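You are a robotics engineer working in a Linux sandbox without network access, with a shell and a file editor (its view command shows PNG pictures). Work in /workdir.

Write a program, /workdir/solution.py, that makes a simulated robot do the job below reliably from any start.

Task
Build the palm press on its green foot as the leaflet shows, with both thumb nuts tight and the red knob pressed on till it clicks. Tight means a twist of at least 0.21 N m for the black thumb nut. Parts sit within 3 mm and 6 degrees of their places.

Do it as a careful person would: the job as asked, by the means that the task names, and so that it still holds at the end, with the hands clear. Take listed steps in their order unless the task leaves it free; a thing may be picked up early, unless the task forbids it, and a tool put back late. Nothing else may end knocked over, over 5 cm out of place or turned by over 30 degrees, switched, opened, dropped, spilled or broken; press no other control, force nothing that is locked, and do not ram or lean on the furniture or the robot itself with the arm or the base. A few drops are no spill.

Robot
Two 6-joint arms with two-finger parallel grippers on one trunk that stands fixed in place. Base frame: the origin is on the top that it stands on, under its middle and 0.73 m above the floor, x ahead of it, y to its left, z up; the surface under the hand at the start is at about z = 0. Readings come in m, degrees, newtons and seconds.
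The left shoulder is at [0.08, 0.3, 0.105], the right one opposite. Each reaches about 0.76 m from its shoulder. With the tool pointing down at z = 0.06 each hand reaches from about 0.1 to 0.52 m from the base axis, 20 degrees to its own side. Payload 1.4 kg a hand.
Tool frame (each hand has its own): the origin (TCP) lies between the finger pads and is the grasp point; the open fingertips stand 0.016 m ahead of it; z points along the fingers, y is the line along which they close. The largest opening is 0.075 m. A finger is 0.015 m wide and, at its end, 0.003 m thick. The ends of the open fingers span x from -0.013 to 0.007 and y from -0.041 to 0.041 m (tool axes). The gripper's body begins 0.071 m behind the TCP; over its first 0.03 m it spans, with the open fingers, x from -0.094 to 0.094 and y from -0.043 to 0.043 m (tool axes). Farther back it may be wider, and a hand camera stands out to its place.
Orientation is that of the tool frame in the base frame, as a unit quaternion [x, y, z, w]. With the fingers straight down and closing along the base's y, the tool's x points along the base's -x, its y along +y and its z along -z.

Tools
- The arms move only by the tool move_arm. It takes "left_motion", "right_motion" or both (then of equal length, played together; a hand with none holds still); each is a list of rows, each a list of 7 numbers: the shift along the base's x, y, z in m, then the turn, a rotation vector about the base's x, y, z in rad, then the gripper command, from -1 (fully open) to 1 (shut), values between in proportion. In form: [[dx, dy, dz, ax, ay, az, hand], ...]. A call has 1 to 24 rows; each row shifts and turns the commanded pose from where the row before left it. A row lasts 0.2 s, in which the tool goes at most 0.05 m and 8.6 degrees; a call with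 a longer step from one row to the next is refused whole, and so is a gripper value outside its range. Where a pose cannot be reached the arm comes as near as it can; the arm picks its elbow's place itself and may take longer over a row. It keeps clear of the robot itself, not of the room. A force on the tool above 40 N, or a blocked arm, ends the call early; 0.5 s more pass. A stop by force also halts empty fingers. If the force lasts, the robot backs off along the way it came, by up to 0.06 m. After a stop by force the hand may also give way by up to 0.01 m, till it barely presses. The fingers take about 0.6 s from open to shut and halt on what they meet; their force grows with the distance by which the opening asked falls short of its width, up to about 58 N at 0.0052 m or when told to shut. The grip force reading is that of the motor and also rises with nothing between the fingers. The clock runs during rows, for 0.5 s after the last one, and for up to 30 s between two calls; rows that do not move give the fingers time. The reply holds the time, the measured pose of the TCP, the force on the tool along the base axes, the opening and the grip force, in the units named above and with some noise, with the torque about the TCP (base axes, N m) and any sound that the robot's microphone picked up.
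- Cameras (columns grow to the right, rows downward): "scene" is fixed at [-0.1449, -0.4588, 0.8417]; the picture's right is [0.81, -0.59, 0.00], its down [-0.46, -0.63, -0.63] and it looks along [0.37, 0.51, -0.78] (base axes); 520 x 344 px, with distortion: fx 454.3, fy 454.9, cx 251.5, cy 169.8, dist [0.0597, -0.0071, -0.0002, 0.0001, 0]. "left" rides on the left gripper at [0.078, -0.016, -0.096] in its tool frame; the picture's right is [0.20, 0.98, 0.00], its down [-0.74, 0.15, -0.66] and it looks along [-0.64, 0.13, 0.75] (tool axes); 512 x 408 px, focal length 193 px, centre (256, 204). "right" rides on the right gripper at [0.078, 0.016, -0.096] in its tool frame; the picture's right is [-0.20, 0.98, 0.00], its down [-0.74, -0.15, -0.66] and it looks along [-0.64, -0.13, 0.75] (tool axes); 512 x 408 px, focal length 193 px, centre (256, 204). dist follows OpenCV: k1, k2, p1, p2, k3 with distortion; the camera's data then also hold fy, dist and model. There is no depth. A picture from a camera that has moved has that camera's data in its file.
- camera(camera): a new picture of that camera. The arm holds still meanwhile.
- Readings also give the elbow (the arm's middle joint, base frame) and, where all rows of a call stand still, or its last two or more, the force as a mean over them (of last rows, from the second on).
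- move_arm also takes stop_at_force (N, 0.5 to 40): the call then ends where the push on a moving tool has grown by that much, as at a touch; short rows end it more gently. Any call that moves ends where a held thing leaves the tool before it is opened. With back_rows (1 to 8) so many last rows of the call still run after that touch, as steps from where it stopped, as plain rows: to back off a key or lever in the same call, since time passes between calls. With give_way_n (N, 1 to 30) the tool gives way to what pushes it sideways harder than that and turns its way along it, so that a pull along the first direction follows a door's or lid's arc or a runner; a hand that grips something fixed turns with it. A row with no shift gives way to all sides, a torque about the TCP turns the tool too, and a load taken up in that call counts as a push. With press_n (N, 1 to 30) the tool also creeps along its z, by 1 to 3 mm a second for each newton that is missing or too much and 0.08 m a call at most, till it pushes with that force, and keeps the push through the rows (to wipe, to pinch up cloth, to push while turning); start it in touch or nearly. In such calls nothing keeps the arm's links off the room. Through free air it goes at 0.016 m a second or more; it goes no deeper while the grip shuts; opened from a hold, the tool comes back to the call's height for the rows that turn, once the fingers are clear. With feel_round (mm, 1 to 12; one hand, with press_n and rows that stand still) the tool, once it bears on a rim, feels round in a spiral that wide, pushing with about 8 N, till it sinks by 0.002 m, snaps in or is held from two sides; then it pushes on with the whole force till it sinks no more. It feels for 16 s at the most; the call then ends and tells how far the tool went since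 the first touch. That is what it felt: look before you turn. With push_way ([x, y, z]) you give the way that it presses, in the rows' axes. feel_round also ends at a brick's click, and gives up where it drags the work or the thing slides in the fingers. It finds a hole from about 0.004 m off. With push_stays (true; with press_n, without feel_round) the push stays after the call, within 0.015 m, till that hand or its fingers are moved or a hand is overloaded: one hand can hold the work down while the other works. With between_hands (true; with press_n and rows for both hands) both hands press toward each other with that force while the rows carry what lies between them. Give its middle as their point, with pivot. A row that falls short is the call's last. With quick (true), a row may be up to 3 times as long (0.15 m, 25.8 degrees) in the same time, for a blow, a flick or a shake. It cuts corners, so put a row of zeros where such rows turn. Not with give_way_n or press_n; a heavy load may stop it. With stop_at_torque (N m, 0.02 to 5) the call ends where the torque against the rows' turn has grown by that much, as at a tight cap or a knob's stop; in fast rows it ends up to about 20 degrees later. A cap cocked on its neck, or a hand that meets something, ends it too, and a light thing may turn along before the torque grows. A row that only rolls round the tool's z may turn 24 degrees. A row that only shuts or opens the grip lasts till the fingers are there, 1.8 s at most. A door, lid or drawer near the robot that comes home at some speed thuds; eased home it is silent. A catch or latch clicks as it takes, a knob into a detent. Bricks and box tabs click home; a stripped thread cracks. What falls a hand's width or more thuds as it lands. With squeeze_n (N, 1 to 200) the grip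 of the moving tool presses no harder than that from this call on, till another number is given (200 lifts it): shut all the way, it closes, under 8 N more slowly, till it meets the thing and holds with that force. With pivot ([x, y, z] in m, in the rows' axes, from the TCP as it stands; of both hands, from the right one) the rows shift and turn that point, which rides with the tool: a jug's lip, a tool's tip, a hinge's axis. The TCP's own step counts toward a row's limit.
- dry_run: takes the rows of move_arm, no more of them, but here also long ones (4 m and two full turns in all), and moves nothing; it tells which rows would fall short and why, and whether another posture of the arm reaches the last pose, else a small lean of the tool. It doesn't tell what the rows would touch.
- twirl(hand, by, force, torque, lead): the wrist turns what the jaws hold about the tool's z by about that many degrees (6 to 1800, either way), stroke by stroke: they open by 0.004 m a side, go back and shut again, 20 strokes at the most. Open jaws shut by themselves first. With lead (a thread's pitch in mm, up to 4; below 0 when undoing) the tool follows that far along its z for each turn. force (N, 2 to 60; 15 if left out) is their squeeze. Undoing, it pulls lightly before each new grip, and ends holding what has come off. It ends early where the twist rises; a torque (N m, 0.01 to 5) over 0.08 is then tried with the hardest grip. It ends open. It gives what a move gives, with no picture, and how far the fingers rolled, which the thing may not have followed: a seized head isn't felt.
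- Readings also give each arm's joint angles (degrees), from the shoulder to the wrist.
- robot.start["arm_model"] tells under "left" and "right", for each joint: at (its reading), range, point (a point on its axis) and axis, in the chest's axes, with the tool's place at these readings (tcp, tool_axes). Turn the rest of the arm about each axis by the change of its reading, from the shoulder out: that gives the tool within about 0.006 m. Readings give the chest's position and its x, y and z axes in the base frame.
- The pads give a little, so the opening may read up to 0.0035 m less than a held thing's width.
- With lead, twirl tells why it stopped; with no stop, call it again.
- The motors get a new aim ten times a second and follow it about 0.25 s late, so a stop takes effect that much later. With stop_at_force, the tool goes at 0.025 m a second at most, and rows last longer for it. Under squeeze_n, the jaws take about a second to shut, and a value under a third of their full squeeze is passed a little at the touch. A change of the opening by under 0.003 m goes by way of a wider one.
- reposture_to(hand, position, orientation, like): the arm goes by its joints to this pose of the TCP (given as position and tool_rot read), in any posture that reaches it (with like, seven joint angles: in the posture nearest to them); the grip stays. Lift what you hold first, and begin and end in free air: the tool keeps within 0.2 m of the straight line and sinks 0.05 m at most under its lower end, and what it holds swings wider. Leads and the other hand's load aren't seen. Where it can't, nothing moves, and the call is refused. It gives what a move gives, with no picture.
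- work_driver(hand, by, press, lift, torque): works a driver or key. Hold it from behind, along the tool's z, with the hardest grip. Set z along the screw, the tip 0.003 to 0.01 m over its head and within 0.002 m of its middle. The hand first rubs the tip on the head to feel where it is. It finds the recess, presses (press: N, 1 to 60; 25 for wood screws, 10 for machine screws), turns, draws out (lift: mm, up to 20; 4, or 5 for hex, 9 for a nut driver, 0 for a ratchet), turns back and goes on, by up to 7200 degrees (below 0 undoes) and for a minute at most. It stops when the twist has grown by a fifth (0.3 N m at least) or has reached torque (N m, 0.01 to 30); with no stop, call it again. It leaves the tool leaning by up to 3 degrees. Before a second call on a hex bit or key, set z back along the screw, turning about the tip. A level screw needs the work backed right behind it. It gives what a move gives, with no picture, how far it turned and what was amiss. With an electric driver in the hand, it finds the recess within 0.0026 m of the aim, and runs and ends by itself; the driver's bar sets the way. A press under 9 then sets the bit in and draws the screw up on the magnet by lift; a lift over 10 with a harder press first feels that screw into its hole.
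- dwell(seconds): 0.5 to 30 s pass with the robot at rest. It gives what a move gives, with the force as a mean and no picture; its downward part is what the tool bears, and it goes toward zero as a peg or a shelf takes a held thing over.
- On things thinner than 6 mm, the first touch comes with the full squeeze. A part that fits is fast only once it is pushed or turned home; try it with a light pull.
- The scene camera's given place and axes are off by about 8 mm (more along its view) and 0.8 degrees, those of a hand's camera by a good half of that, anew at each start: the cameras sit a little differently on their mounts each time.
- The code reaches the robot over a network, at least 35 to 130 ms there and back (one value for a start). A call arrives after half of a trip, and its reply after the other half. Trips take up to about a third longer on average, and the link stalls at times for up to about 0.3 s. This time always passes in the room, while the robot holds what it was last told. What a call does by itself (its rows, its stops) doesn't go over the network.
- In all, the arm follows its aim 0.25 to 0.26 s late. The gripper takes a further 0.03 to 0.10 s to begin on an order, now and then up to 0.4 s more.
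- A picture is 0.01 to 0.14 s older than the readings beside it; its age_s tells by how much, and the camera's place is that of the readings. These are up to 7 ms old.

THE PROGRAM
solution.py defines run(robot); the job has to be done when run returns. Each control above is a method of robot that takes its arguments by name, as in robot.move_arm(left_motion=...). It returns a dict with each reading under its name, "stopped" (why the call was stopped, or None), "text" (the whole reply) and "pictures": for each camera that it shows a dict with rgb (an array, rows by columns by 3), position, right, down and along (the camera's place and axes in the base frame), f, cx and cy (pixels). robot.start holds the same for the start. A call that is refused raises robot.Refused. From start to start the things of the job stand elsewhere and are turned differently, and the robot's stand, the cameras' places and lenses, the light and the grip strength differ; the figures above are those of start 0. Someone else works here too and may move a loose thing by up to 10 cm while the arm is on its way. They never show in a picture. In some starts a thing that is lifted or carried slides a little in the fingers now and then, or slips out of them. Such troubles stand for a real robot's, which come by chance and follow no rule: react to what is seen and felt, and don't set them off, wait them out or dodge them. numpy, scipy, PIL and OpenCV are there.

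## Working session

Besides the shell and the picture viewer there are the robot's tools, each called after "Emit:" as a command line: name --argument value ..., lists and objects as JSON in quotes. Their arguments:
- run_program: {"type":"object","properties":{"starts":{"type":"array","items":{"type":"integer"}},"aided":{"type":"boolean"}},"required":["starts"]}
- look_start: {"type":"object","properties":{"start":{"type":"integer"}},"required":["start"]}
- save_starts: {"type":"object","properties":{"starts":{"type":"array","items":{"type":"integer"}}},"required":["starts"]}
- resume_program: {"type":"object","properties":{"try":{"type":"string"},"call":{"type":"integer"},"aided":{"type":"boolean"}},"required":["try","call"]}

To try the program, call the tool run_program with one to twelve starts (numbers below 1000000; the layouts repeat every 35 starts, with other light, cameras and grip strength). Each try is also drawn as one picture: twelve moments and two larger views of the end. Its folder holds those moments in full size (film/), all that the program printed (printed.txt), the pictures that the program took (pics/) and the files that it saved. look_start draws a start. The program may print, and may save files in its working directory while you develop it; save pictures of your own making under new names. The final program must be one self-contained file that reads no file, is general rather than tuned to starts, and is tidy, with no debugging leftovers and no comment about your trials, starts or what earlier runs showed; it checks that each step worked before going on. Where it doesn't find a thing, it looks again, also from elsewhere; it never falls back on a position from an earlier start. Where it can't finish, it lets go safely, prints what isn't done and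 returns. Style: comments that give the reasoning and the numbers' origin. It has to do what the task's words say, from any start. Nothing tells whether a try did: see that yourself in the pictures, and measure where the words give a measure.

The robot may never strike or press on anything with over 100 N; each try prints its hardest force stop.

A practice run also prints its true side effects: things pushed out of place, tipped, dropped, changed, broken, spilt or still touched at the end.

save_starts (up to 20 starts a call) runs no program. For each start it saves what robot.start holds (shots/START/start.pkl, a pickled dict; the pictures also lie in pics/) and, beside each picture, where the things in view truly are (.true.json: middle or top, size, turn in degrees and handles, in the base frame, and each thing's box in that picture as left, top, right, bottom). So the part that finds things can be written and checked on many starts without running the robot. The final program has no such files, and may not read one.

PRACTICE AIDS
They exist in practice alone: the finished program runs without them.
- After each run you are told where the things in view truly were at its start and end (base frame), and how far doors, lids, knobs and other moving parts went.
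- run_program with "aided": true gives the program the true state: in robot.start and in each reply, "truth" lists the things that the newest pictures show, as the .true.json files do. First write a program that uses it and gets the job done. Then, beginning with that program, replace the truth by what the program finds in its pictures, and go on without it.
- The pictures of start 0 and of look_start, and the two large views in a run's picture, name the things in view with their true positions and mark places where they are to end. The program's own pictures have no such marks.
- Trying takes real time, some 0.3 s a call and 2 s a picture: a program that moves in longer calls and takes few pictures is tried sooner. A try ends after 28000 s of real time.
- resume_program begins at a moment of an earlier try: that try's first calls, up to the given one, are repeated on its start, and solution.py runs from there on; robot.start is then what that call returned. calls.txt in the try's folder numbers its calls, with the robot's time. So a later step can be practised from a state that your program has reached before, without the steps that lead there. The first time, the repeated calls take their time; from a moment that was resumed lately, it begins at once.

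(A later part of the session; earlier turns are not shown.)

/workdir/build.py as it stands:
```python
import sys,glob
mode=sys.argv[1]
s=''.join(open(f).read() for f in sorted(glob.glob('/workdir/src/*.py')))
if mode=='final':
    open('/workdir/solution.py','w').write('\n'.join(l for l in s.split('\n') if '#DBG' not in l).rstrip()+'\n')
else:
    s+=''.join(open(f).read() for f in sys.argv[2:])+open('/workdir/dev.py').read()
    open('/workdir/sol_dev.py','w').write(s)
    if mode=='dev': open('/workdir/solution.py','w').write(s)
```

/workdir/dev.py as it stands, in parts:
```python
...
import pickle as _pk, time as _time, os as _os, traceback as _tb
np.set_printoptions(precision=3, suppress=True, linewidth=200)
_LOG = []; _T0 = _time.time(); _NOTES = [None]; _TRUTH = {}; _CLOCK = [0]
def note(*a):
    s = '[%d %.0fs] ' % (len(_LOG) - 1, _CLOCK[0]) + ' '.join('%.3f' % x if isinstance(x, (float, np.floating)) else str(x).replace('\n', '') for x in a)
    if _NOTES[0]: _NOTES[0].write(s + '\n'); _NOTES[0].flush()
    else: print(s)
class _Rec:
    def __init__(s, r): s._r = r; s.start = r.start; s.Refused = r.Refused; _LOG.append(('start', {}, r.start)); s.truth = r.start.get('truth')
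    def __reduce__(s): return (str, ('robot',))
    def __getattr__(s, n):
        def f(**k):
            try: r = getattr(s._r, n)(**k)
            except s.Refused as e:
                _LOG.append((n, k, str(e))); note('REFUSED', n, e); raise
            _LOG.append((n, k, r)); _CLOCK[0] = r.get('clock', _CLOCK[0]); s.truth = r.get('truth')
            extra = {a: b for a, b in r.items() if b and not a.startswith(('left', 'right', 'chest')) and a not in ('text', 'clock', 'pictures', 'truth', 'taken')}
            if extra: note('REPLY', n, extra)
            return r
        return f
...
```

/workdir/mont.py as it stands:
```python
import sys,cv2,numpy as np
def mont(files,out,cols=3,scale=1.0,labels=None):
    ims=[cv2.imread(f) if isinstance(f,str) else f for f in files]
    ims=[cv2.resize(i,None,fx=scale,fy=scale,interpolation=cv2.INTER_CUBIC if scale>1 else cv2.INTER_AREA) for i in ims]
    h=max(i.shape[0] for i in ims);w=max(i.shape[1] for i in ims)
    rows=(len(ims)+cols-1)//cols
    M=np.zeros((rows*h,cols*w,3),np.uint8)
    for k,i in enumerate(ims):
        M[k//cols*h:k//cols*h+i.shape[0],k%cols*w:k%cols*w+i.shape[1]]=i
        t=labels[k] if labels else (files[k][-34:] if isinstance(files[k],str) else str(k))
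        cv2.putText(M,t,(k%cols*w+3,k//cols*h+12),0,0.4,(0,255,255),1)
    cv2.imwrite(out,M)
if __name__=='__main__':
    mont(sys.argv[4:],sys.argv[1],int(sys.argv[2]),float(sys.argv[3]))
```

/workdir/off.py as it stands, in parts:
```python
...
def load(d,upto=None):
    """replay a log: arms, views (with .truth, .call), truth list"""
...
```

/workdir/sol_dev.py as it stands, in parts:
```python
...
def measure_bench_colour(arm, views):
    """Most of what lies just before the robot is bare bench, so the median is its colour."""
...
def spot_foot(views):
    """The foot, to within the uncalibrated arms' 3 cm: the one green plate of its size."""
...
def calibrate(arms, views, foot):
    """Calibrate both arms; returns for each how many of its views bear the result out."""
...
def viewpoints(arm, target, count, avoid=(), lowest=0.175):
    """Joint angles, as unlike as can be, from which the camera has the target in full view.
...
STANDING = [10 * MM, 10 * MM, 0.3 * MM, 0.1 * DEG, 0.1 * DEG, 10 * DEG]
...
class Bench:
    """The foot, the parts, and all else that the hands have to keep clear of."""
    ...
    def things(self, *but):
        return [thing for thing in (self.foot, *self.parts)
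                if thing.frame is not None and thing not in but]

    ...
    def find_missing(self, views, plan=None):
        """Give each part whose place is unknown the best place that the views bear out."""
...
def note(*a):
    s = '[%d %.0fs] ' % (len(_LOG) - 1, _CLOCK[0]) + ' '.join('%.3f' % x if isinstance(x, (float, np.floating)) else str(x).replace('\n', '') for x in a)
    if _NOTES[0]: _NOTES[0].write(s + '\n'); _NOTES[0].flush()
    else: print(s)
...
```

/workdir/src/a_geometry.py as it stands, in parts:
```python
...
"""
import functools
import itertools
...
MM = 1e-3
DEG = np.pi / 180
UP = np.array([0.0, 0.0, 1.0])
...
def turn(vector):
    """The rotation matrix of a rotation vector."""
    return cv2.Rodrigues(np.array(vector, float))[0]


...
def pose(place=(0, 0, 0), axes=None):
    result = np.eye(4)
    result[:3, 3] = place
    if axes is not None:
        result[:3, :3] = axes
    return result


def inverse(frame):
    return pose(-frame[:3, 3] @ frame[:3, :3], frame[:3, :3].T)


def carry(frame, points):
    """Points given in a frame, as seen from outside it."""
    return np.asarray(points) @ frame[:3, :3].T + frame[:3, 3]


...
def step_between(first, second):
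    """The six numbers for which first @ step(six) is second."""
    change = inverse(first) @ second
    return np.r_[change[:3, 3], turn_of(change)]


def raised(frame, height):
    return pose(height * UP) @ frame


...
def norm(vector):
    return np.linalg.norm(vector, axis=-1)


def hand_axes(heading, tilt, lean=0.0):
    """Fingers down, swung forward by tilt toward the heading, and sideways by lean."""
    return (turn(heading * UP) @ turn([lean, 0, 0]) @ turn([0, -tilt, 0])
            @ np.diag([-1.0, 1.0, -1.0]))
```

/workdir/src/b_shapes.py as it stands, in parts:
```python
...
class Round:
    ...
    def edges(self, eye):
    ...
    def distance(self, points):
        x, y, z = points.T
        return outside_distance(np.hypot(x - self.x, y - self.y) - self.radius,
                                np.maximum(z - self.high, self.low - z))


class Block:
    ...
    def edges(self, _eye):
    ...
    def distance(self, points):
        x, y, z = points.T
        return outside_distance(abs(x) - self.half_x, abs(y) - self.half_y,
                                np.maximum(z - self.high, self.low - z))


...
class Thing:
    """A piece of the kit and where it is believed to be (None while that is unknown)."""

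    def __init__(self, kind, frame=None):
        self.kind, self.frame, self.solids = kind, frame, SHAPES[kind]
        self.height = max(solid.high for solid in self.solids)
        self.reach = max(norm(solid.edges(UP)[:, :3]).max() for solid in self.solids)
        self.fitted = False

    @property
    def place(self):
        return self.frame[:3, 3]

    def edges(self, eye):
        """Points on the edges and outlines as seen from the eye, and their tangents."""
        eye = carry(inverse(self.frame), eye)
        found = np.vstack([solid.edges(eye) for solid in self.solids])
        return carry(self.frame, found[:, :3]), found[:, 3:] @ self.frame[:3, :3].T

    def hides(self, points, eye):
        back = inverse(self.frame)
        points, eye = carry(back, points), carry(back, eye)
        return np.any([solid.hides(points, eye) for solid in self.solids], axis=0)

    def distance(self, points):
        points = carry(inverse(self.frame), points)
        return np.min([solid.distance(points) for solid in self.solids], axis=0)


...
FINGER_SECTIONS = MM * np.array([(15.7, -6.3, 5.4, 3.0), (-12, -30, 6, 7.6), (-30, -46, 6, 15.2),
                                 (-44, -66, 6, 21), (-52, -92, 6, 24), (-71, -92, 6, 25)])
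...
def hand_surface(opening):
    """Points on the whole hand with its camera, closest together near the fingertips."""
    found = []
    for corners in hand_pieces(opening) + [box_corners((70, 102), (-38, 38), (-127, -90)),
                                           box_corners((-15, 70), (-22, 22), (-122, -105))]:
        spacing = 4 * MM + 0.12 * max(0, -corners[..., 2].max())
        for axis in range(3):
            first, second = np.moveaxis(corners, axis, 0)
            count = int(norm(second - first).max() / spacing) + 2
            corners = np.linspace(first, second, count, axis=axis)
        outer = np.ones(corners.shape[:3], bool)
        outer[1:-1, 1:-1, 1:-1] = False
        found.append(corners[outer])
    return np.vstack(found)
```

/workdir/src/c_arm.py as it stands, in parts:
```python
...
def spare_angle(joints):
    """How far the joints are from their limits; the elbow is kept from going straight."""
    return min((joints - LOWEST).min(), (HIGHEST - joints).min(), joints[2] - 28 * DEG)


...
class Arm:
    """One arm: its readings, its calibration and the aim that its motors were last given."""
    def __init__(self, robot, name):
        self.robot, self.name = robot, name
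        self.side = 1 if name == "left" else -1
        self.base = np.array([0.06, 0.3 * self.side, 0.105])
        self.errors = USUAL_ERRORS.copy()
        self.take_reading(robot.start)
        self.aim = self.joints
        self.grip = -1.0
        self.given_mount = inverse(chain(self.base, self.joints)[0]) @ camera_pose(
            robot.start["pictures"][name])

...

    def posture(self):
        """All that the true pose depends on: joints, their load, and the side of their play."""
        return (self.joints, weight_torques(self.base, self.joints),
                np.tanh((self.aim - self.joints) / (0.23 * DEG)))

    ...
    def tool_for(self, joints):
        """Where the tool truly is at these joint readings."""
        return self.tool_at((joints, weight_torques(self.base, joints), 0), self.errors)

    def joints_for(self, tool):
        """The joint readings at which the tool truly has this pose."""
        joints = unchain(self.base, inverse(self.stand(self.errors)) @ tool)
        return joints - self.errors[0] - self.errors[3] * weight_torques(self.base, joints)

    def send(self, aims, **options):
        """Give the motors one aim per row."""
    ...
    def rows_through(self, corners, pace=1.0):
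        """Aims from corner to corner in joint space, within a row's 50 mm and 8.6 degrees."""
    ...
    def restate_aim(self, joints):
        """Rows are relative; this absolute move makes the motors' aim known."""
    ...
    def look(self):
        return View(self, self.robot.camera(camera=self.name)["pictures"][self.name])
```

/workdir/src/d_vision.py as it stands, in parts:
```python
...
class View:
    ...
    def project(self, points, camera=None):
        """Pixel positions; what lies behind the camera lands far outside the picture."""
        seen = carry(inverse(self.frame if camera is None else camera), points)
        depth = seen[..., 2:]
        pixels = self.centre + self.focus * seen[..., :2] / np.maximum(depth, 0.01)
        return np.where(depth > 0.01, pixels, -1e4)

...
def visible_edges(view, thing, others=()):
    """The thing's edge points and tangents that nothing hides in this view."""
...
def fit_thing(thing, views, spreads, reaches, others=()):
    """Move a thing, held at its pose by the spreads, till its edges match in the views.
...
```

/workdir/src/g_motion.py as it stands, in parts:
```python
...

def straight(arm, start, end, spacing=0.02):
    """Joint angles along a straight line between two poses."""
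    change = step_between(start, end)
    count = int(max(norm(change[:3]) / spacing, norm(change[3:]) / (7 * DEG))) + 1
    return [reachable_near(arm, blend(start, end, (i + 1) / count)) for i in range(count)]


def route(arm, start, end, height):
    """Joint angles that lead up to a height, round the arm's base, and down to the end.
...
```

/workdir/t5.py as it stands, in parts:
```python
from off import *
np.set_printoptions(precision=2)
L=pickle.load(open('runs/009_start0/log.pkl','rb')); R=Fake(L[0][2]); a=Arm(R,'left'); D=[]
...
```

```bash
cd /workdir && export OMP_NUM_THREADS=1 OPENBLAS_NUM_THREADS=1 && python3 - <<'E'
s=open('src/b_shapes.py').read()
s=s.replace("spacing = 4 * MM + 0.12 *","spacing = 5 * MM + 0.15 *")
open('src/b_shapes.py','w').write(s)
s=open('src/c_arm.py').read()
s=s.replace('''        self.grip = -1.0
''','''        self.sag = np.zeros(6)  # how far the aim lies beyond the joints, friction aside
        self.grip = -1.0
        self.held = self.in_hand = None  # the part in the fingers and its pose in the tool frame
''')
s=s.replace('''    def joints_for(''','''    @property
    def goal(self):
        """The pose that the motors pull the tool to."""
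        return self.tool_for(self.aim - self.sag)

    def joints_for(''')
open('src/c_arm.py','w').write(s)
E
cat >> src/g_motion.py <<'E'
# A joint sticks till its aim is 0.4 to 1 degree away. An aim that swings by twice that from
# row to row keeps it slipping, so it follows the mean aim and trembles by under a millimetre.
TREMBLE = DEG * np.array([0.9, 1.8, -2.1, 1.8, 1.5, -1.5])
STIFFNESS = np.array([80, 80, 80, 10, 10, 10])  # N m per rad, from torque readings against lag


def tremble(arm, path, fade=8, **options):
    """Follow joint angles row by row in spite of friction, and come gently to rest."""
    sizes = np.r_[np.ones(len(path)), np.linspace(1, 0.3, fade - 1), 0]
    aims = [joints + arm.sag + (-1) ** row * size * TREMBLE
            for row, (joints, size) in enumerate(zip(path + path[-1:] * fade, sizes))]
    arm.send(arm.rows_through(aims, 1.06), **options)


def glide(arm, tool, speed=0.04, fade=8):
    """Go straight to a pose, at a speed in m/s."""
    tremble(arm, straight(arm, arm.goal, tool, 0.2 * speed, 2 * DEG), fade)


def settle(arm, tool, within, point=(0, 0, 0)):
    """Bring a point of the tool frame to its place in free air, learning the joints' sag."""
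    for _ in range(4):
        glide(arm, tool)
        miss = carry(arm.tool, point) - carry(tool, point)
        note('settle', miss / MM, (arm.aim - arm.joints) / DEG)  #DBG
        arm.sag = arm.sag + 0.7 * np.clip(arm.aim - arm.joints - arm.sag, -DEG, DEG)
        if norm(miss * (1, 1, 0.6)) < within:
            break
    return miss


def set_opening(arm, opening, rows=3, **options):
    arm.grip = float(np.clip(1 - opening / (0.075 / 2), -1, 1))
    arm.send([arm.aim] * rows, **options)


def clearance(bench, arm, tool, *but):
    """How near the hand and its load would come to anything, with the tool at this pose."""
    points = hand_surface(round(arm.opening, 2))
    if arm.held:
        points = np.vstack([points, Thing(arm.held.kind, arm.in_hand).edges(UP)[0]])
    return bench.distance(carry(tool, points), arm.held, *but).min()


def travel(bench, arm, end, rest=3):
    """Go over everything to a pose: directly if that is clear, else higher or by the middle."""
    start = arm.goal
    hanging = (start - start @ arm.in_hand)[2, 3] if arm.held else 16 * MM
    low = hanging + 0.025 + max(thing.place[2] + thing.height for thing in bench.things(arm.held))
    enough = min(0.02, clearance(bench, arm, start) - MM, clearance(bench, arm, end) - MM)
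    best = -1, None
    for height, detour in itertools.product((low, low + 0.05), (False, True)):
        stops = [start, end]
        if detour:
            stops[1:1] = [at_middle(arm, tool, height) for tool in (start, end)]
        path = [joints for pair in zip(stops, stops[1:]) for joints in route(arm, *pair, height)]
        room = min(clearance(bench, arm, arm.tool_for(joints)) for joints in path)
        if room > best[0]:
            best = room, path
        if room >= enough:
            break
    note('travel', arm.name, end[:3, 3], 'room', best[0], enough, len(best[1]), height, detour)  #DBG
    arm.send(arm.rows_through([joints + arm.sag for joints in best[1] + best[1][-1:] * rest]))


def at_middle(arm, tool, height):
    """The tool's pose swung round the arm's base to the open space between mast and leaflet."""
    bearing = -30 * DEG * arm.side
    swing = bearing - np.arctan2(*(tool[:3, 3] - arm.base)[1::-1])
    place = arm.base * (1, 1, 0) + turn(bearing * UP) @ [0.21, 0, height]
    return pose(place, turn(swing * UP) @ tool[:3, :3])


E
python3 - <<'E'
s=open('/workdir/src/g_motion.py').read()
s=s.replace("def straight(arm, start, end, spacing=0.02):","def straight(arm, start, end, spacing=0.02, swing=7 * DEG):").replace("norm(change[3:]) / (7 * DEG))) + 1\n    return","norm(change[3:]) / swing)) + 1\n    return")
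open('/workdir/src/g_motion.py','w').write(s)
E
cat > src/h_grasp.py <<'E'
# ---------------------------------------------------------------- choosing a grasp

# For each part in mm: its width where it is gripped, the height of the fingertips above its
# underside, and the heights of its underside as it meets its seat and when it is home.
HANDLING = {kind: Handling(*(MM * np.array(sizes))) for kind, sizes in {
    "die": (26, 11, 18, 10), "sleeve": (22, 40, 123, 18), "bridge": (36, 3, 123, 93),
    "nut": (30, 4.5, 123, 109), "spring": (23, 8, 117, 109), "ram": (28, 76, 139, 57),
    "knob": (42, 11, 158, 147)}.items()}
PAD = MM * np.array([-2, 0, 6])  # the middle of the pads' ends, in the tool frame
SPARE = 16 * MM                  # the open fingers stand this much wider than the part
TILTS = DEG * np.array([0, 10, 20, 30, 40])


def grasp_pose(kind, place, heading, tilt):
    """The tool's pose on an upright part. It tilts about the line between the pads."""
    axes = hand_axes(heading, tilt)
    tip_z, _, tip_x, _ = FINGER_SECTIONS[0]
    height = HANDLING[kind].tips + axes[2] @ (PAD - (tip_x, 0, tip_z))
    return pose(place + height * UP - axes @ PAD, axes)


def headings_for(kind, frame):
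    if kind == "bridge":
        return np.arctan2(frame[1, 0], frame[0, 0]) + np.array([0, np.pi])
    return DEG * np.arange(-180, 180, 12)


def best_heading(bench, arm, part, frame, tilt, rise):
    """The best way to hold a part at a pose and up to some height above it: (merit, heading).

    A merit of 1 means ample room for hand and joints; under 0 it can't be done.
    """
    hand = hand_surface(HANDLING[part.kind].width + SPARE)
    options = []
    for heading in headings_for(part.kind, frame):
        tool = grasp_pose(part.kind, frame[:3, 3], heading, tilt)
        low, high = arm.joints_for(tool), arm.joints_for(raised(tool, rise))
        reach = min(spare_angle(low), spare_angle(high)) / (6 * DEG) + 0.4
        options.append((min(reach, 1 - 0.03 * abs(low[5]) - 0.1 * abs(low[4])), heading, tool))
    best = -9, 0
    for bound, heading, tool in sorted(options, key=lambda option: -option[0]):
        if bound <= max(best[0], 0):
            break
        room = min(bench.distance(carry(raised(tool, up), hand), part).min() for up in (0, 0.02))
        best = max(best, (bound * min(1, np.tanh(room / (9 * MM)) / 0.97), heading))
    return best


def choose_grasp(bench, arms, part, seat, rise):
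    """The arm, tilt and two headings that best serve to lift a part and to set it on a seat."""
    options = []
    for arm, tilt in itertools.product(arms, TILTS):
        lift, lift_heading = best_heading(bench, arm, part, part.frame, tilt, 0.03)
        put, put_heading = best_heading(bench, arm, part, seat, tilt, rise)
        # At about 15 degrees the pads lie under the wrist, which then bears a push best.
        merit = min(lift, put) + 0.1 * max(min(lift + put, 2) - 2, -2) - 0.2 * abs(tilt - 15 * DEG)
        options.append(Grasp(merit, arm, tilt, lift_heading, put_heading))
    return max(options, key=lambda grasp: grasp.merit)


E
python3 - <<'E'
s=open('/workdir/src/h_grasp.py').read()
s=s.replace('''# For each part in mm''','''Handling = collections.namedtuple("Handling", "width tips entry home")
Grasp = collections.namedtuple("Grasp", "merit arm tilt lift_heading put_heading")

# For each part in mm''')
open('/workdir/src/h_grasp.py','w').write(s)
s=open('/workdir/src/a_geometry.py').read()
s=s.replace("import functools","import collections\nimport functools")
open('/workdir/src/a_geometry.py','w').write(s)
E
python3 build.py x e1.py; cat > t4.py <<'E'
from off import *
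for s in sys.argv[1:]:
  arms,b=pickle.load(open('tmp/B%s.pkl'%s,'rb')); o=[]; t0=time.time()
  for kind,x in (('die',0),('sleeve',-50),('sleeve',50),('bridge',0),('nut',-50),('nut',50),('spring',0),('ram',0),('knob',0)):
    h=HANDLING[kind]; seat=b.foot.frame@pose([x*MM,0,h.home])
    g,p=max([(choose_grasp(b,arms,p,seat,h.entry-h.home+0.008),p) for p in b.parts if p.kind==kind and not p.fitted],key=lambda e:e[0].merit)
    o.append('%s %.2f%s%d'%(kind[:2],g.merit,g.arm.name[0],round(g.tilt/DEG))); p.frame=seat; p.fitted=True
  print(s,'%.0fs'%(time.time()-t0),' | '.join(o))
E
python3 t4.py 0 1 2 3 4 5 & python3 t4.py 7 8 9 10 11 12; wait
```

```text
7 7s di 0.21l20 | sl 0.94r20 | sl 0.94r20 | br 0.94r10 | nu 0.56r10 | nu 0.55l20 | sp 0.68r10 | ra 0.81r20 | kn 0.92l30
8 7s di 0.24l20 | sl 0.92l20 | sl 0.89l10 | br 0.92l20 | nu 0.54l10 | nu 0.54l10 | sp 0.69r10 | ra 0.78r30 | kn 0.98r20
9 9s di 0.25r20 | sl 0.93l20 | sl 0.89r20 | br 0.04l0 | nu 0.56r20 | nu 0.54l10 | sp 0.69l10 | ra 0.78l20 | kn 0.88l20
10 7s di 0.19r20 | sl 0.93r20 | sl 0.93l10 | br 0.55l0 | nu 0.56l20 | nu 0.55l10 | sp 0.69l10 | ra 0.78r30 | kn 0.94r30
11 8s di 0.24r20 | sl 0.94r20 | sl 0.93l20 | br 0.95r20 | nu 0.55l20 | nu 0.55r20 | sp 0.67r20 | ra 0.82l20 | kn 0.96l20
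12 7s di 0.25l20 | sl 0.94r20 | sl 0.94l20 | br 0.93r10 | nu 0.55l20 | nu 0.55r20 | sp 0.68r10 | ra 0.79r30 | kn 0.51r40
0 8s di 0.25r20 | sl 0.94r20 | sl 0.94l20 | br 0.13r0 | nu 0.55l20 | nu 0.55l20 | sp -0.05r0 | ra 0.78r30 | kn 0.94r20
1 9s di 0.24r20 | sl 0.93r20 | sl 0.93l20 | br 0.94l10 | nu 0.55r20 | nu 0.54l20 | sp 0.16l0 | ra 0.78r30 | kn 0.86r40
2 7s di 0.24l20 | sl 0.94l20 | sl 0.93l10 | br 0.89r20 | nu 0.55r20 | nu 0.54l10 | sp 0.68r20 | ra 0.78l30 | kn 0.98l20
3 6s di 0.25r20 | sl 0.93r20 | sl 0.93l20 | br 0.94r20 | nu 0.55r20 | nu 0.55r20 | sp 0.68l20 | ra 0.79l30 | kn 0.98r20
4 8s di 0.22l20 | sl 0.94l20 | sl 0.94l10 | br 0.61r30 | nu 0.55r20 | nu 0.54l20 | sp 0.69r10 | ra 0.78r30 | kn 0.97l20
5 10s di 0.24r20 | sl 0.94r20 | sl 0.94l10 | br 0.90r20 | nu 0.54l20 | nu -0.02l10 | sp 0.68r20 | ra 0.77r30 | kn 0.98r20
```

```bash
cd /workdir && export OMP_NUM_THREADS=1 OPENBLAS_NUM_THREADS=1 && cat > src/i_job.py <<'E'
# ---------------------------------------------------------------- the job

# Joint angles of the left arm; the right one mirrors them. The lookouts together show the
# whole bench from above, with the hand high up and well inside the bench's edges.
RAISED = DEG * np.array([0, -15, 97, 80, 0, 0])
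PARKED = DEG * np.array([10, -38, 100, 45, 0, 0])
LOOKOUTS = DEG * np.array([
    (-15, -15, 97, 80, 0, 0), (-40, -15, 97, 84, 0, -60), (-10, -15, 97, 84, 20, -75),
    (-10, -25, 105, 84, 20, -110), (-50, -25, 105, 84, -20, 40), (-30, 0, 82, 84, 0, 75),
    (-15, -25, 105, 84, -20, 110), (20, -15, 97, 84, -20, 110), (20, -15, 97, 84, -20, 40)])
# How freely a fit may move a part in the fingers, which centre it and square it along y,
# and a part whose place is known but for the calibration's last errors.
HELD = [2 * MM, 0.3 * MM, 1 * MM, 0.3 * DEG, 2 * DEG, 0.3 * DEG]
KNOWN = [0.8 * MM, 0.8 * MM, 0.5 * MM, 0.1 * DEG, 0.1 * DEG, 0.2 * DEG]


class Job:
    def __init__(self, robot):
        self.arms = [Arm(robot, name) for name in ("left", "right")]
        self.bench = None

    def survey(self):
        views = []
        for arm in self.arms:
            arm.send(arm.rows_through([arm.joints + DEG * np.array([0, -10, 0, 3, 0, 0]), RAISED]))
            arm.restate_aim(arm.mirrored(LOOKOUTS[0]))
        for arm in self.arms:
            for joints in arm.mirrored(LOOKOUTS):
                arm.send(arm.rows_through([joints] * 4))
                views.append(arm.look())
            arm.send(arm.rows_through([arm.mirrored(PARKED)]))
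            measure_bench_colour(arm, views[-len(LOOKOUTS):])
        foot = spot_foot(views)
        for arm in self.arms:
            for joints in viewpoints(arm, foot.place + 0.03 * UP, 7):
                arm.send(arm.rows_through(route(arm, arm.goal, arm.tool_for(joints), 0.17)
                                          + [joints] * 3))
                views.append(arm.look())
            arm.send(arm.rows_through(route(arm, arm.goal, arm.tool_for(arm.mirrored(PARKED)), 0.17)))
        note('calibrated', calibrate(self.arms, views, foot), foot.frame[:2])
        self.bench = Bench(views, foot)
        self.bench.find_missing(views)

    def park(self, arm):
        if abs(arm.aim - arm.mirrored(PARKED)).max() > 5 * DEG:
            travel(self.bench, arm, arm.tool_for(arm.mirrored(PARKED)), rest=0)

    def make_way_for(self, arm):
        self.park(next(other for other in self.arms if other is not arm))

    def measure(self, view, thing, spreads, reaches=(4, 3, 2, 2)):
        moved, met = fit_thing(thing, [view], spreads, reaches, self.bench.things(thing))
        note('measure', thing.kind, step_between(thing.frame, moved.frame) / ([MM] * 3 + [DEG] * 3), met, debug_view(view, moved))  #DBG
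        return moved.frame, met

    def measure_held(self, arm, view):
        arm.held.frame = arm.tool @ arm.in_hand
        arm.held.frame, met = self.measure(view, arm.held, HELD)
        arm.in_hand = inverse(arm.tool) @ arm.held.frame

    def pick(self, part, grasp):
        arm, width = grasp.arm, HANDLING[part.kind].width
        self.make_way_for(arm)
        set_opening(arm, width + SPARE)
        def tool():
            return grasp_pose(part.kind, part.place, heading, grasp.tilt)
        heading = grasp.lift_heading
        travel(self.bench, arm, raised(tool(), part.height - HANDLING[part.kind].tips + 0.02))
        part.frame, met = self.measure(arm.look(), part, STANDING, (6, 4, 3, 2, 2))
        if part.kind == "bridge":
            heading = max(headings_for("bridge", part.frame), key=lambda each: np.cos(each - heading))
        part.frame = pose(part.place, turn(heading * UP))
        settle(arm, tool(), 1 * MM)
        arm.in_hand = inverse(arm.tool) @ part.frame
        arm.in_hand[1, 3] = 0
        set_opening(arm, 0, 4)
        note('gripped', part.kind, arm.opening / MM, arm.reply[arm.name + '_finger_force'])  #DBG
        arm.held = part
        glide(arm, raised(arm.goal, 0.03), 0.06)
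        self.measure_held(arm, arm.look())

    def place(self, arm, seat, heading):
        part, foot = arm.held, self.bench.foot
        sizes = HANDLING[part.kind]
        seat = pose(seat[:3, 3], turn(heading * UP))
        depth = sizes.entry - sizes.home
        def tool(height, aside=(0, 0)):
            return pose([*aside, height]) @ seat @ inverse(arm.in_hand)
        travel(self.bench, arm, tool(depth + 0.014), 0)
        settle(arm, tool(depth + 0.006), 3 * MM, arm.in_hand[:3, 3])
        checkpoint(self, 'hover', part.kind, seat, heading)  #DBG
        view = arm.look()
        self.measure_held(arm, view)
        seat = self.measure(view, foot, KNOWN)[0] @ inverse(foot.frame) @ seat
        def lag():
            return (arm.tool @ arm.in_hand - seat)[:3, 3]
        for attempt in range(6):
            aside = 0.5 * MM * np.sqrt(attempt) * np.array([np.cos(2.4 * attempt), np.sin(2.4 * attempt)])
            settle(arm, tool(depth + 0.003, aside), 0.5 * MM, arm.in_hand[:3, 3])
            note('hover', lag() / MM)  #DBG
            glide(arm, tool(depth - 0.006, aside), 0.006)
            note('tap', part.kind, attempt, lag() / MM, depth / MM, arm.reply[arm.name + '_wrist_force'])  #DBG
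            if lag()[2] < depth - 0.003:
                break
            arm.look()
        glide(arm, tool(-0.003), 0.03)
        note('home', part.kind, lag() / MM, arm.reply[arm.name + '_wrist_force'])  #DBG
        arm.look()
        set_opening(arm, sizes.width + 0.010)
        arm.held, part.frame, part.fitted = None, seat, True
        glide(arm, raised(arm.goal, part.height - sizes.tips + 0.02), 0.06)
        self.measure(arm.look(), part, KNOWN)

    def fit(self, kind, along):
        sizes = HANDLING[kind]
        seat = self.bench.foot.frame @ pose([along, 0, sizes.home])
        grasp, part = max(((choose_grasp(self.bench, self.arms, part, seat, sizes.entry - sizes.home + 0.008), part)
                           for part in self.bench.parts if part.kind == kind and not part.fitted),
                          key=lambda each: each[0].merit)
        note('grasp', kind, grasp.merit, grasp.arm.name, np.array(grasp[2:]) / DEG)  #DBG
        self.pick(part, grasp)
        self.place(grasp.arm, seat, grasp.put_heading)


E
cat > e2.py <<'E'
def run(robot):
    job = Job(robot)
    job.survey()
    for kind, x in (('die', 0), ('sleeve', -50), ('sleeve', 50), ('bridge', 0)):
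        checkpoint(job, 'before', kind)
        job.fit(kind, x * MM)
    checkpoint(job, 'before', 'nut')
E
python3 - <<'E'
s=open('/workdir/src/c_arm.py').read()
s=s.replace('''    def posture(self):''','''    def mirrored(self, joints):
        return joints * (self.side, 1, 1, 1, self.side, self.side)

    def posture(self):''')
open('/workdir/src/c_arm.py','w').write(s)
s=open('/workdir/dev.py').read()
s=s.replace("class _Rec:",'''_KIND = {'brass nest die':'die','spacer sleeve':'sleeve','green press bridge':'bridge','return spring':'spring','steel ram':'ram','black thumb nut':'nut','red palm knob':'knob'}
_BASE = [0]
def _call(): return _BASE[0] + len(_LOG) - 1
def checkpoint(job, *what):
    if _NOTES[0]:
        _pk.dump((job, what), open('ck%03d.pkl' % _call(), 'wb')); note('CK', *what[:2])
def restore(robot, path):
    job, what = _pk.load(open('/workdir/' + path, 'rb')); _BASE[0] = int(path[-7:-4])
    for arm in job.arms: arm.robot = robot
    return job, what
def debug_view(view, thing):
    """save a zoomed overlay; return the truth of that kind"""
    if not _NOTES[0]: return ''
    p = visible_edges(view, thing)[0]
    if len(p):
        u = view.project(p); c = (u.min(0) + u.max(0)) / 2; S = 300 / (np.ptp(u, axis=0).max() + 30)
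        im = cv2.warpAffine(view.rgb[..., ::-1], np.array([[S, 0, 150 - S * c[0]], [0, S, 150 - S * c[1]]]), (300, 300), flags=cv2.INTER_CUBIC)
        for x, y in np.rint((u - c) * S + 150).astype(int): im[y - 1:y + 1, x - 1:x + 1] = (0, 255, 255)
        _os.makedirs('dbg', exist_ok=True); cv2.imwrite('dbg/%03d_%s.png' % (_call(), thing.kind), im)
    return [(t['centre'], t.get('tilt')) for t in _LOG[-1][2].get('truth') or [] if _KIND.get(t['name']) == thing.kind and norm(t['centre'][:2] - thing.place[:2]) < 0.04]
class _Rec:''').replace("(len(_LOG) - 1, _CLOCK[0])","(_call(), _CLOCK[0])").replace("precision=3","precision=2")
s=s.replace("def checkpoint(job, *what):\n    if _NOTES[0]:\n        _pk.dump((job, what), open('ck%03d.pkl' % _call(), 'wb'))","""def _named():
    import sys, types
    if 'sol_dev' not in sys.modules:
        m = sys.modules['sol_dev'] = types.ModuleType('sol_dev')
        for k, v in list(globals().items()):
            if isinstance(v, type) and v.__module__ == Job.__module__ or k in ('Handling', 'Grasp'): setattr(m, k, v)
        for v in list(vars(m).values()):
            if isinstance(v, type): v.__module__ = 'sol_dev'
def checkpoint(job, *what):
    if _NOTES[0]:
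        _named(); _pk.dump((job, what), open('ck%03d.pkl' % _call(), 'wb'))""").replace("    job, what = _pk.load","    _named(); job, what = _pk.load")
open('/workdir/dev.py','w').write(s)
E
sed -i 's/np.set_printoptions(precision=2/np.set_printoptions(precision=3/' dev.py; python3 build.py dev e2.py; python3 -c "import sol_dev"
```

```text
(no output)
```

Emit:
run_program --starts '[2,3,7]' --aided true

```text
start 2: the program ran to its end; ended at 350 s after 174 calls; force stops 0; side effects: none; picture: runs/010_start2/film.png
truly, at the start (base frame, m): brass nest die middle [0.446, 0.204, 0.01], turned 62.0 degrees; spacer sleeve middle [0.216, 0.094, 0.038], turned 55.0 degrees; spacer sleeve middle [0.394, 0.349, 0.038], turned -110.0 degrees; green press bridge middle [0.254, -0.248, 0.012], turned 114.0 degrees; return spring middle [0.378, 0.112, 0.008], turned 163.0 degrees; steel ram middle [0.451, 0.093, 0.051], turned -101.0 degrees; black thumb nut middle [0.354, -0.022, 0.008], turned -138.0 degrees; black thumb nut middle [0.231, 0.364, 0.008], turned -104.0 degrees; red palm knob middle [0.244, -0.033, 0.016], turned -18.0 degrees; big plunger middle [0.387, 0.433, 0.016], turned -60.0 degrees; big plunger middle [0.349, 0.433, 0.016], turned -130.0 degrees; big plunger middle [0.311, 0.433, 0.016], turned 160.0 degrees; return spring coils middle [0.378, 0.112, 0.023], slid to 0.0 (shut 0.0, open 0.014); spring and plunger holder middle [0.33, 0.455, 0.006], turned -90.0 degrees; short steel spring coils middle [0.387, 0.477, 0.016], slid to 0.0 (shut 0.0, open 0.007); big plunger middle [0.273, 0.433, 0.016], turned 90.0 degrees
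truly, at the end (base frame, m): brass nest die middle [0.28, 0.109, 0.02], turned -10.0 degrees; spacer sleeve middle [0.28, 0.16, 0.056], turned 119.0 degrees; spacer sleeve middle [0.28, 0.059, 0.056], turned -170.0 degrees; green press bridge middle [0.28, 0.11, 0.105], turned -90.0 degrees; return spring middle [0.378, 0.112, 0.008], turned 163.0 degrees; steel ram middle [0.451, 0.093, 0.051], turned -101.0 degrees; black thumb nut middle [0.354, -0.022, 0.008], turned -138.0 degrees; black thumb nut middle [0.231, 0.364, 0.008], turned -104.0 degrees; red palm knob middle [0.244, -0.033, 0.016], turned -18.0 degrees; return spring coils middle [0.378, 0.112, 0.023], slid to 0.0 (shut 0.0, open 0.014); ram holder middle [0.38, -0.105, 0.019], turned -90.0 degrees; palm press leaflet middle [0.587, 0.06, 0.133], turned -90.0 degrees; big plunger middle [0.273, 0.433, 0.016], turned 90.0 degrees; big plunger middle [0.311, 0.433, 0.016], turned 160.0 degrees; big plunger middle [0.349, 0.433, 0.016], turned -130.0 degrees; big plunger middle [0.387, 0.433, 0.016], turned -60.0 degrees
truly, parts that move: return spring coils slides from 0 (shut) to 14 (open) mm: 0 at the start, 0 to 0 on the way, 0 at the end; short steel spring coils slides from 0 (shut) to 7 (open) mm: 0 at the start, 0 to 0 on the way, 0 at the end

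start 3: the program ran to its end; ended at 191 s after 97 calls; force stops 0; side effects: none; picture: runs/010_start3/film.png
truly, at the start (base frame, m): brass nest die middle [0.167, -0.069, 0.01], turned 137.0 degrees; spacer sleeve middle [0.386, -0.042, 0.038], turned 96.0 degrees; spacer sleeve middle [0.456, 0.336, 0.038], turned -4.0 degrees; green press bridge middle [0.248, -0.224, 0.012], turned 176.0 degrees; steel ram middle [0.368, 0.137, 0.051], turned 127.0 degrees; black thumb nut middle [0.253, -0.092, 0.008], turned 121.0 degrees; black thumb nut middle [0.315, -0.101, 0.008], turned 174.0 degrees; red palm knob middle [0.431, 0.042, 0.016], turned -89.0 degrees; big plunger middle [0.387, 0.383, 0.016], turned -60.0 degrees; big plunger middle [0.349, 0.383, 0.016], turned -130.0 degrees; big plunger middle [0.311, 0.383, 0.016], turned 160.0 degrees; short steel spring coils middle [0.387, 0.427, 0.016], slid to 0.0 (shut 0.0, open 0.007); spring and plunger holder middle [0.33, 0.405, 0.006], turned -90.0 degrees; short steel spring coils middle [0.349, 0.427, 0.016], slid to 0.0 (shut 0.0, open 0.007); ram holder middle [0.38, -0.155, 0.019], turned -90.0 degrees; short steel spring middle [0.349, 0.427, 0.009], turned 90.0 degrees
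truly, at the end (base frame, m): brass nest die middle [0.28, 0.061, 0.02], turned 149.0 degrees; spacer sleeve middle [0.386, -0.042, 0.038], turned 96.0 degrees; spacer sleeve middle [0.456, 0.336, 0.038], turned -4.0 degrees; green press bridge middle [0.248, -0.224, 0.012], turned 176.0 degrees; steel ram middle [0.368, 0.137, 0.051], turned 127.0 degrees; black thumb nut middle [0.315, -0.101, 0.008], turned 174.0 degrees; red palm knob middle [0.431, 0.042, 0.016], turned -89.0 degrees; ram holder middle [0.38, -0.155, 0.019], turned -90.0 degrees; palm press leaflet middle [0.574, 0.069, 0.133], turned -90.0 degrees; big plunger middle [0.273, 0.383, 0.016], turned 90.0 degrees; big plunger middle [0.311, 0.383, 0.016], turned 160.0 degrees; big plunger middle [0.349, 0.383, 0.016], turned -130.0 degrees; big plunger middle [0.387, 0.383, 0.016], turned -60.0 degrees; spring and plunger holder middle [0.33, 0.405, 0.006], turned -90.0 degrees; set of cord locks leaflet middle [0.544, 0.6, 0.133], turned -90.0 degrees
truly, parts that move: short steel spring coils slides from 0 (shut) to 7 (open) mm: 0 at the start, 0 to 0 on the way, 0 at the end; return spring coils slides from 0 (shut) to 14 (open) mm: 0 at the start, 0 to 0 on the way, 0 at the end
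  ~~~~~~~~~~~~^^^^^^^^^^^^^^^^^^^^^^^^^^^^^^^^^^^^^^^^^^^^^^^^^^^^^^^^^^^^^^^^^^^^^
  File "solution.py", line 1201, in choose_grasp
    lift, lift_heading = best_heading(bench, arm, part, part.frame, tilt, 0.03)
                         ~~~~~~~~~~~~^^^^^^^^^^^^^^^^^^^^^^^^^^^^^^^^^^^^^^^^^^
  File "solution.py", line 1184, in best_heading
    tool = grasp_pose(part.kind, frame[:3, 3], heading, tilt)
                                 ~~~~~^^^^^^^
TypeError: 'NoneType' object is not subscriptable

start 7: the program ran to its end; ended at 386 s after 188 calls; force stops 0; side effects: none; picture: runs/010_start7/film.png
truly, at the start (base frame, m): brass nest die middle [0.284, -0.155, 0.01], turned -115.0 degrees; spacer sleeve middle [0.301, 0.087, 0.038], turned -129.0 degrees; spacer sleeve middle [0.21, 0.139, 0.038], turned -89.0 degrees; green press bridge middle [0.372, -0.359, 0.012], turned 178.0 degrees; return spring middle [0.37, -0.07, 0.008], turned -101.0 degrees; steel ram middle [0.382, -0.124, 0.051], turned -131.0 degrees; black thumb nut middle [0.178, -0.025, 0.008], turned -109.0 degrees; black thumb nut middle [0.388, 0.17, 0.008], turned 143.0 degrees; red palm knob middle [0.136, -0.186, 0.016], turned 68.0 degrees; big plunger middle [0.387, 0.283, 0.016], turned -60.0 degrees; short steel spring coils middle [0.387, 0.327, 0.016], slid to 0.0 (shut 0.0, open 0.007); ram holder middle [0.38, -0.255, 0.019], turned -90.0 degrees; big plunger middle [0.349, 0.283, 0.016], turned -130.0 degrees; short steel spring middle [0.387, 0.327, 0.009], turned 90.0 degrees; short steel spring coils middle [0.349, 0.327, 0.016], slid to 0.0 (shut 0.0, open 0.007); short steel spring middle [0.349, 0.327, 0.009], turned 90.0 degrees
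truly, at the end (base frame, m): brass nest die middle [0.28, -0.04, 0.02], turned -151.0 degrees; spacer sleeve middle [0.281, -0.09, 0.056], turned -141.0 degrees; spacer sleeve middle [0.28, 0.01, 0.056], turned -108.0 degrees; green press bridge middle [0.28, -0.04, 0.105], turned -90.0 degrees; return spring middle [0.37, -0.07, 0.008], turned -101.0 degrees; steel ram middle [0.382, -0.124, 0.051], turned -131.0 degrees; black thumb nut middle [0.178, -0.025, 0.008], turned -109.0 degrees; black thumb nut middle [0.388, 0.17, 0.008], turned 143.0 degrees; red palm knob middle [0.136, -0.186, 0.016], turned 68.0 degrees; return spring coils middle [0.37, -0.07, 0.023], slid to 0.0 (shut 0.0, open 0.014); ram holder middle [0.38, -0.255, 0.019], turned -90.0 degrees; palm press leaflet middle [0.553, -0.062, 0.133], turned -95.0 degrees; big plunger middle [0.273, 0.283, 0.016], turned 90.0 degrees; big plunger middle [0.311, 0.283, 0.016], turned 160.0 degrees; big plunger middle [0.349, 0.283, 0.016], turned -130.0 degrees; big plunger middle [0.387, 0.283, 0.016], turned -60.0 degrees
truly, parts that move: short steel spring coils slides from 0 (shut) to 7 (open) mm: 0 at the start, 0 to 0 on the way, 0 at the end; return spring coils slides from 0 (shut) to 14 (open) mm: 0 at the start, 0 to 0 on the way, 0 at the end
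```

```bash
cd /workdir; for s in 2 7; do grep -E 'hover \[|tap|home|CK before|END|REPLY' runs/010_start$s/notes.txt | cut -c1-130; done; grep -E 'found|calibrated' runs/010_start3/notes.txt | cut -c1-100
```

```text
[76 127s] CK before die
[92 173s] hover [-0.681 -0.504 10.495]
[93 177s] tap die 0 [ 0.443 -0.534  4.878] 8.000 [-1.5, 0.2, -0.7]
[94 179s] home die [-0.01  -1.183  0.41 ] [-0.3, 0.0, 0.5]
[98 183s] CK before sleeve
[116 224s] hover [  0.052   0.701 107.289]
[117 227s] tap sleeve 0 [ 0.095 -0.282 99.126] 105.000 [0.1, 0.5, -0.3]
[119 234s] home sleeve [-0.251 -1.217 -0.083] [-0.6, 0.3, 1.2]
[123 238s] CK before sleeve
[140 274s] hover [ -0.094  -0.925 108.614]
[141 278s] tap sleeve 0 [-0.176 -0.269 98.126] 105.000 [0.2, -0.3, -0.1]
[143 284s] home sleeve [ 0.205 -0.581 -0.439] [-0.2, 0.2, 0.1]
[147 289s] CK before bridge
[168 338s] hover [-0.784  1.125 34.191]
[169 342s] tap bridge 0 [ 0.324  0.455 14.055] 30.000 [-1.8, -1.1, -3.8]
[170 345s] home bridge [ 1.04   0.029 -0.089] [1.1, 1.9, 1.7]
[174 350s] CK before nut
[174 350s] END real 370.181 cpu 18.084
[74 126s] CK before die
[93 179s] hover [ 0.332  0.395 11.566]
[94 183s] tap die 0 [ 1.39  -1.715  8.584] 8.000 [1.0, -0.2, -0.7]
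[99 193s] hover [-0.604 -0.474 11.851]
[100 197s] tap die 1 [-0.539 -0.366  5.881] 8.000 [-0.7, 0.2, -1.2]
[105 207s] hover [-1.961 -0.907 11.647]
[106 211s] tap die 2 [ 0.45  -1.748  7.965] 8.000 [0.6, 0.0, 0.7]
[111 221s] hover [0.477 0.525 9.766]
[112 224s] tap die 3 [0.176 0.417 2.872] 8.000 [-0.7, -0.6, -2.0]
[113 227s] home die [-0.682 -1.07   1.878] [-0.6, -0.2, -1.3]
[117 231s] CK before sleeve
[135 273s] hover [ -0.331   0.198 108.536]
[136 277s] tap sleeve 0 [ 0.031 -0.191 99.195] 105.000 [1.1, 1.0, -0.7]
[138 283s] home sleeve [ 1.    -0.108 -0.418] [-0.9, 0.3, -0.2]
[142 288s] CK before sleeve
[159 323s] hover [  1.009   0.835 112.443]
[160 328s] tap sleeve 0 [ 0.396 -0.555 96.803] 105.000 [-1.5, -0.5, -1.7]
[162 334s] home sleeve [ 0.355 -0.149  0.267] [-1.0, -1.5, -0.1]
[166 338s] CK before bridge
[182 374s] hover [-0.588 -0.418 32.718]
[183 378s] tap bridge 0 [-0.254  0.318 26.477] 30.000 [0.9, 0.1, -1.2]
[184 381s] home bridge [-0.639 -1.275  1.999] [0.6, -0.1, -1.7]
[188 386s] CK before nut
[188 386s] END real 411.477 cpu 18.829
[75 132s] calibrated [14, 13] [[-0.001 -1.     0.     0.283] [ 1.    -0.001  0.     0.064]]
[75 132s] found ram [ 0.371  0.141 -0.   ] 0.493
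[75 132s] found nut [ 0.256 -0.089  0.   ] 0.470
[75 132s] found nut [ 0.318 -0.098 -0.   ] 0.444
[75 132s] found knob [ 0.434  0.046 -0.   ] 0.435
[75 132s] found die [ 0.169 -0.066  0.   ] 0.419
[75 132s] found bridge [ 0.251 -0.222 -0.   ] 0.396
[75 132s] found spring [ 0.311 -0.157 -0.   ] 0.295
[75 132s] found sleeve [ 0.388 -0.038  0.   ] 0.256
```

```bash
cd /workdir && grep -E 'settle|measure|gripped' runs/010_start2/notes.txt | head -34 | cut -c1-150; python3 mont.py tmp/m.png 7 0.85 runs/010_start2/dbg/*.png
```

```text
[79 144s] measure die [-0.875 -1.365 -0.023  0.003 -0.015  0.   ] 0.621 [([0.446, 0.204, 0.01], 0)]
[80 147s] settle [ 0.2   -0.327  3.068] [-0.004  0.244  0.308 -0.429  0.085  0.027]
[81 149s] settle [-1.237  0.306 -1.317] [ 0.008  0.118 -0.012 -0.261  0.051  0.144]
[82 152s] settle [-0.152  0.513 -0.739] [-0.023  0.007  0.075 -0.307  0.029  0.236]
[83 153s] gripped die 24.500 60.000
[85 156s] measure die [ 0.412 -0.108 -0.306  0.031  0.188  0.   ] 0.487 [([0.442, 0.204, 0.032], 2)]
[87 163s] settle [-0.592  1.514 -1.288] [ 0.053 -0.323  0.251 -0.677 -0.33  -0.02 ]
[88 163s] measure die [ 0.01   0.026 -0.144  0.023 -0.503 -0.   ] 0.660 [([0.279, 0.112, 0.032], 1)]
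[88 163s] measure foot [-0.241 -0.114  0.238  0.008  0.043  0.063] 0.379 []
[89 166s] settle [-1.43  -0.377  0.003] [ 0.236 -0.062  0.066 -0.551 -0.32  -0.236]
[90 168s] settle [-0.805 -0.41  -2.276] [ 0.275 -0.483  0.027 -0.376 -0.293 -0.124]
[91 171s] settle [ 0.06  -0.146 -1.176] [ 0.209 -0.598  0.061 -0.298 -0.313 -0.207]
[92 173s] settle [-0.681 -0.504 -0.505] [ 0.304 -0.679  0.148 -0.407 -0.318 -0.261]
[98 183s] measure die [ 0.415 -0.128  0.378  0.001 -0.001 -0.   ] 0.548 [([0.28, 0.109, 0.02], 0)]
[101 190s] measure sleeve [-0.04   1.144 -0.012  0.02   0.023  0.   ] 0.657 [([0.394, 0.349, 0.038], 0)]
[102 194s] settle [-1.052 -0.929  4.498] [ 0.089  0.407 -0.122 -0.505  0.28   0.135]
[103 196s] settle [ 0.872 -0.319  1.783] [ 0.1    0.146  0.207 -0.615  0.218  0.091]
[104 199s] settle [ 1.15  -0.647  0.76 ] [ 0.152  0.022  0.385 -0.632  0.191  0.041]
[105 201s] settle [-0.231 -0.343 -0.726] [ 0.155 -0.039  0.253 -0.589  0.085  0.023]
[106 203s] gripped sleeve 20.400 59.800
[108 206s] measure sleeve [-0.167 -0.282 -0.083  0.055  0.371 -0.   ] 0.707 [([0.392, 0.35, 0.061], 1)]
[110 212s] settle [ 0.207  0.138 -5.96 ] [ 0.112 -1.102  0.29  -0.693  0.045  0.09 ]
[111 214s] settle [-0.634 -0.843 -1.061] [ 0.169 -1.15   0.605 -0.922  0.087 -0.066]
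[112 214s] measure sleeve [-0.179 -0.115  0.134 -0.029  0.024 -0.   ] 0.610 [([0.28, 0.059, 0.165], 0)]
[112 214s] measure foot [-0.466  0.556  0.24   0.033 -0.026 -0.079] 0.466 []
[113 216s] settle [-1.384  1.575 -0.418] [ 0.109 -0.569 -0.004 -0.776  0.067  0.079]
[114 219s] settle [ 1.616 -1.328  1.696] [ 0.064 -0.663  0.439 -0.62   0.051  0.153]
[115 221s] settle [-0.325 -0.863  0.089] [ 0.165 -0.576  0.273 -0.511  0.008  0.035]
[116 224s] settle [ 0.052  0.701 -0.711] [ 0.052 -0.535  0.11  -0.483 -0.012  0.07 ]
[123 238s] measure sleeve [ 0.433 -0.816  0.012  0.002 -0.002 -0.   ] 0.666 [([0.28, 0.059, 0.056], 0)]
[126 244s] measure sleeve [-0.305 -1.231  0.017  0.005  0.039 -0.   ] 0.547 [([0.216, 0.094, 0.038], 0)]
[127 247s] settle [ 1.637 -1.087  2.96 ] [ 0.006 -0.345  0.672 -0.749 -0.109  0.094]
[128 250s] settle [ 0.316 -1.632 -0.353] [ 0.168 -0.593  0.638 -0.413 -0.176 -0.088]
[129 252s] settle [ 1.104 -0.161 -1.653] [-0.014 -0.815  0.505 -0.149 -0.132  0.085]
```

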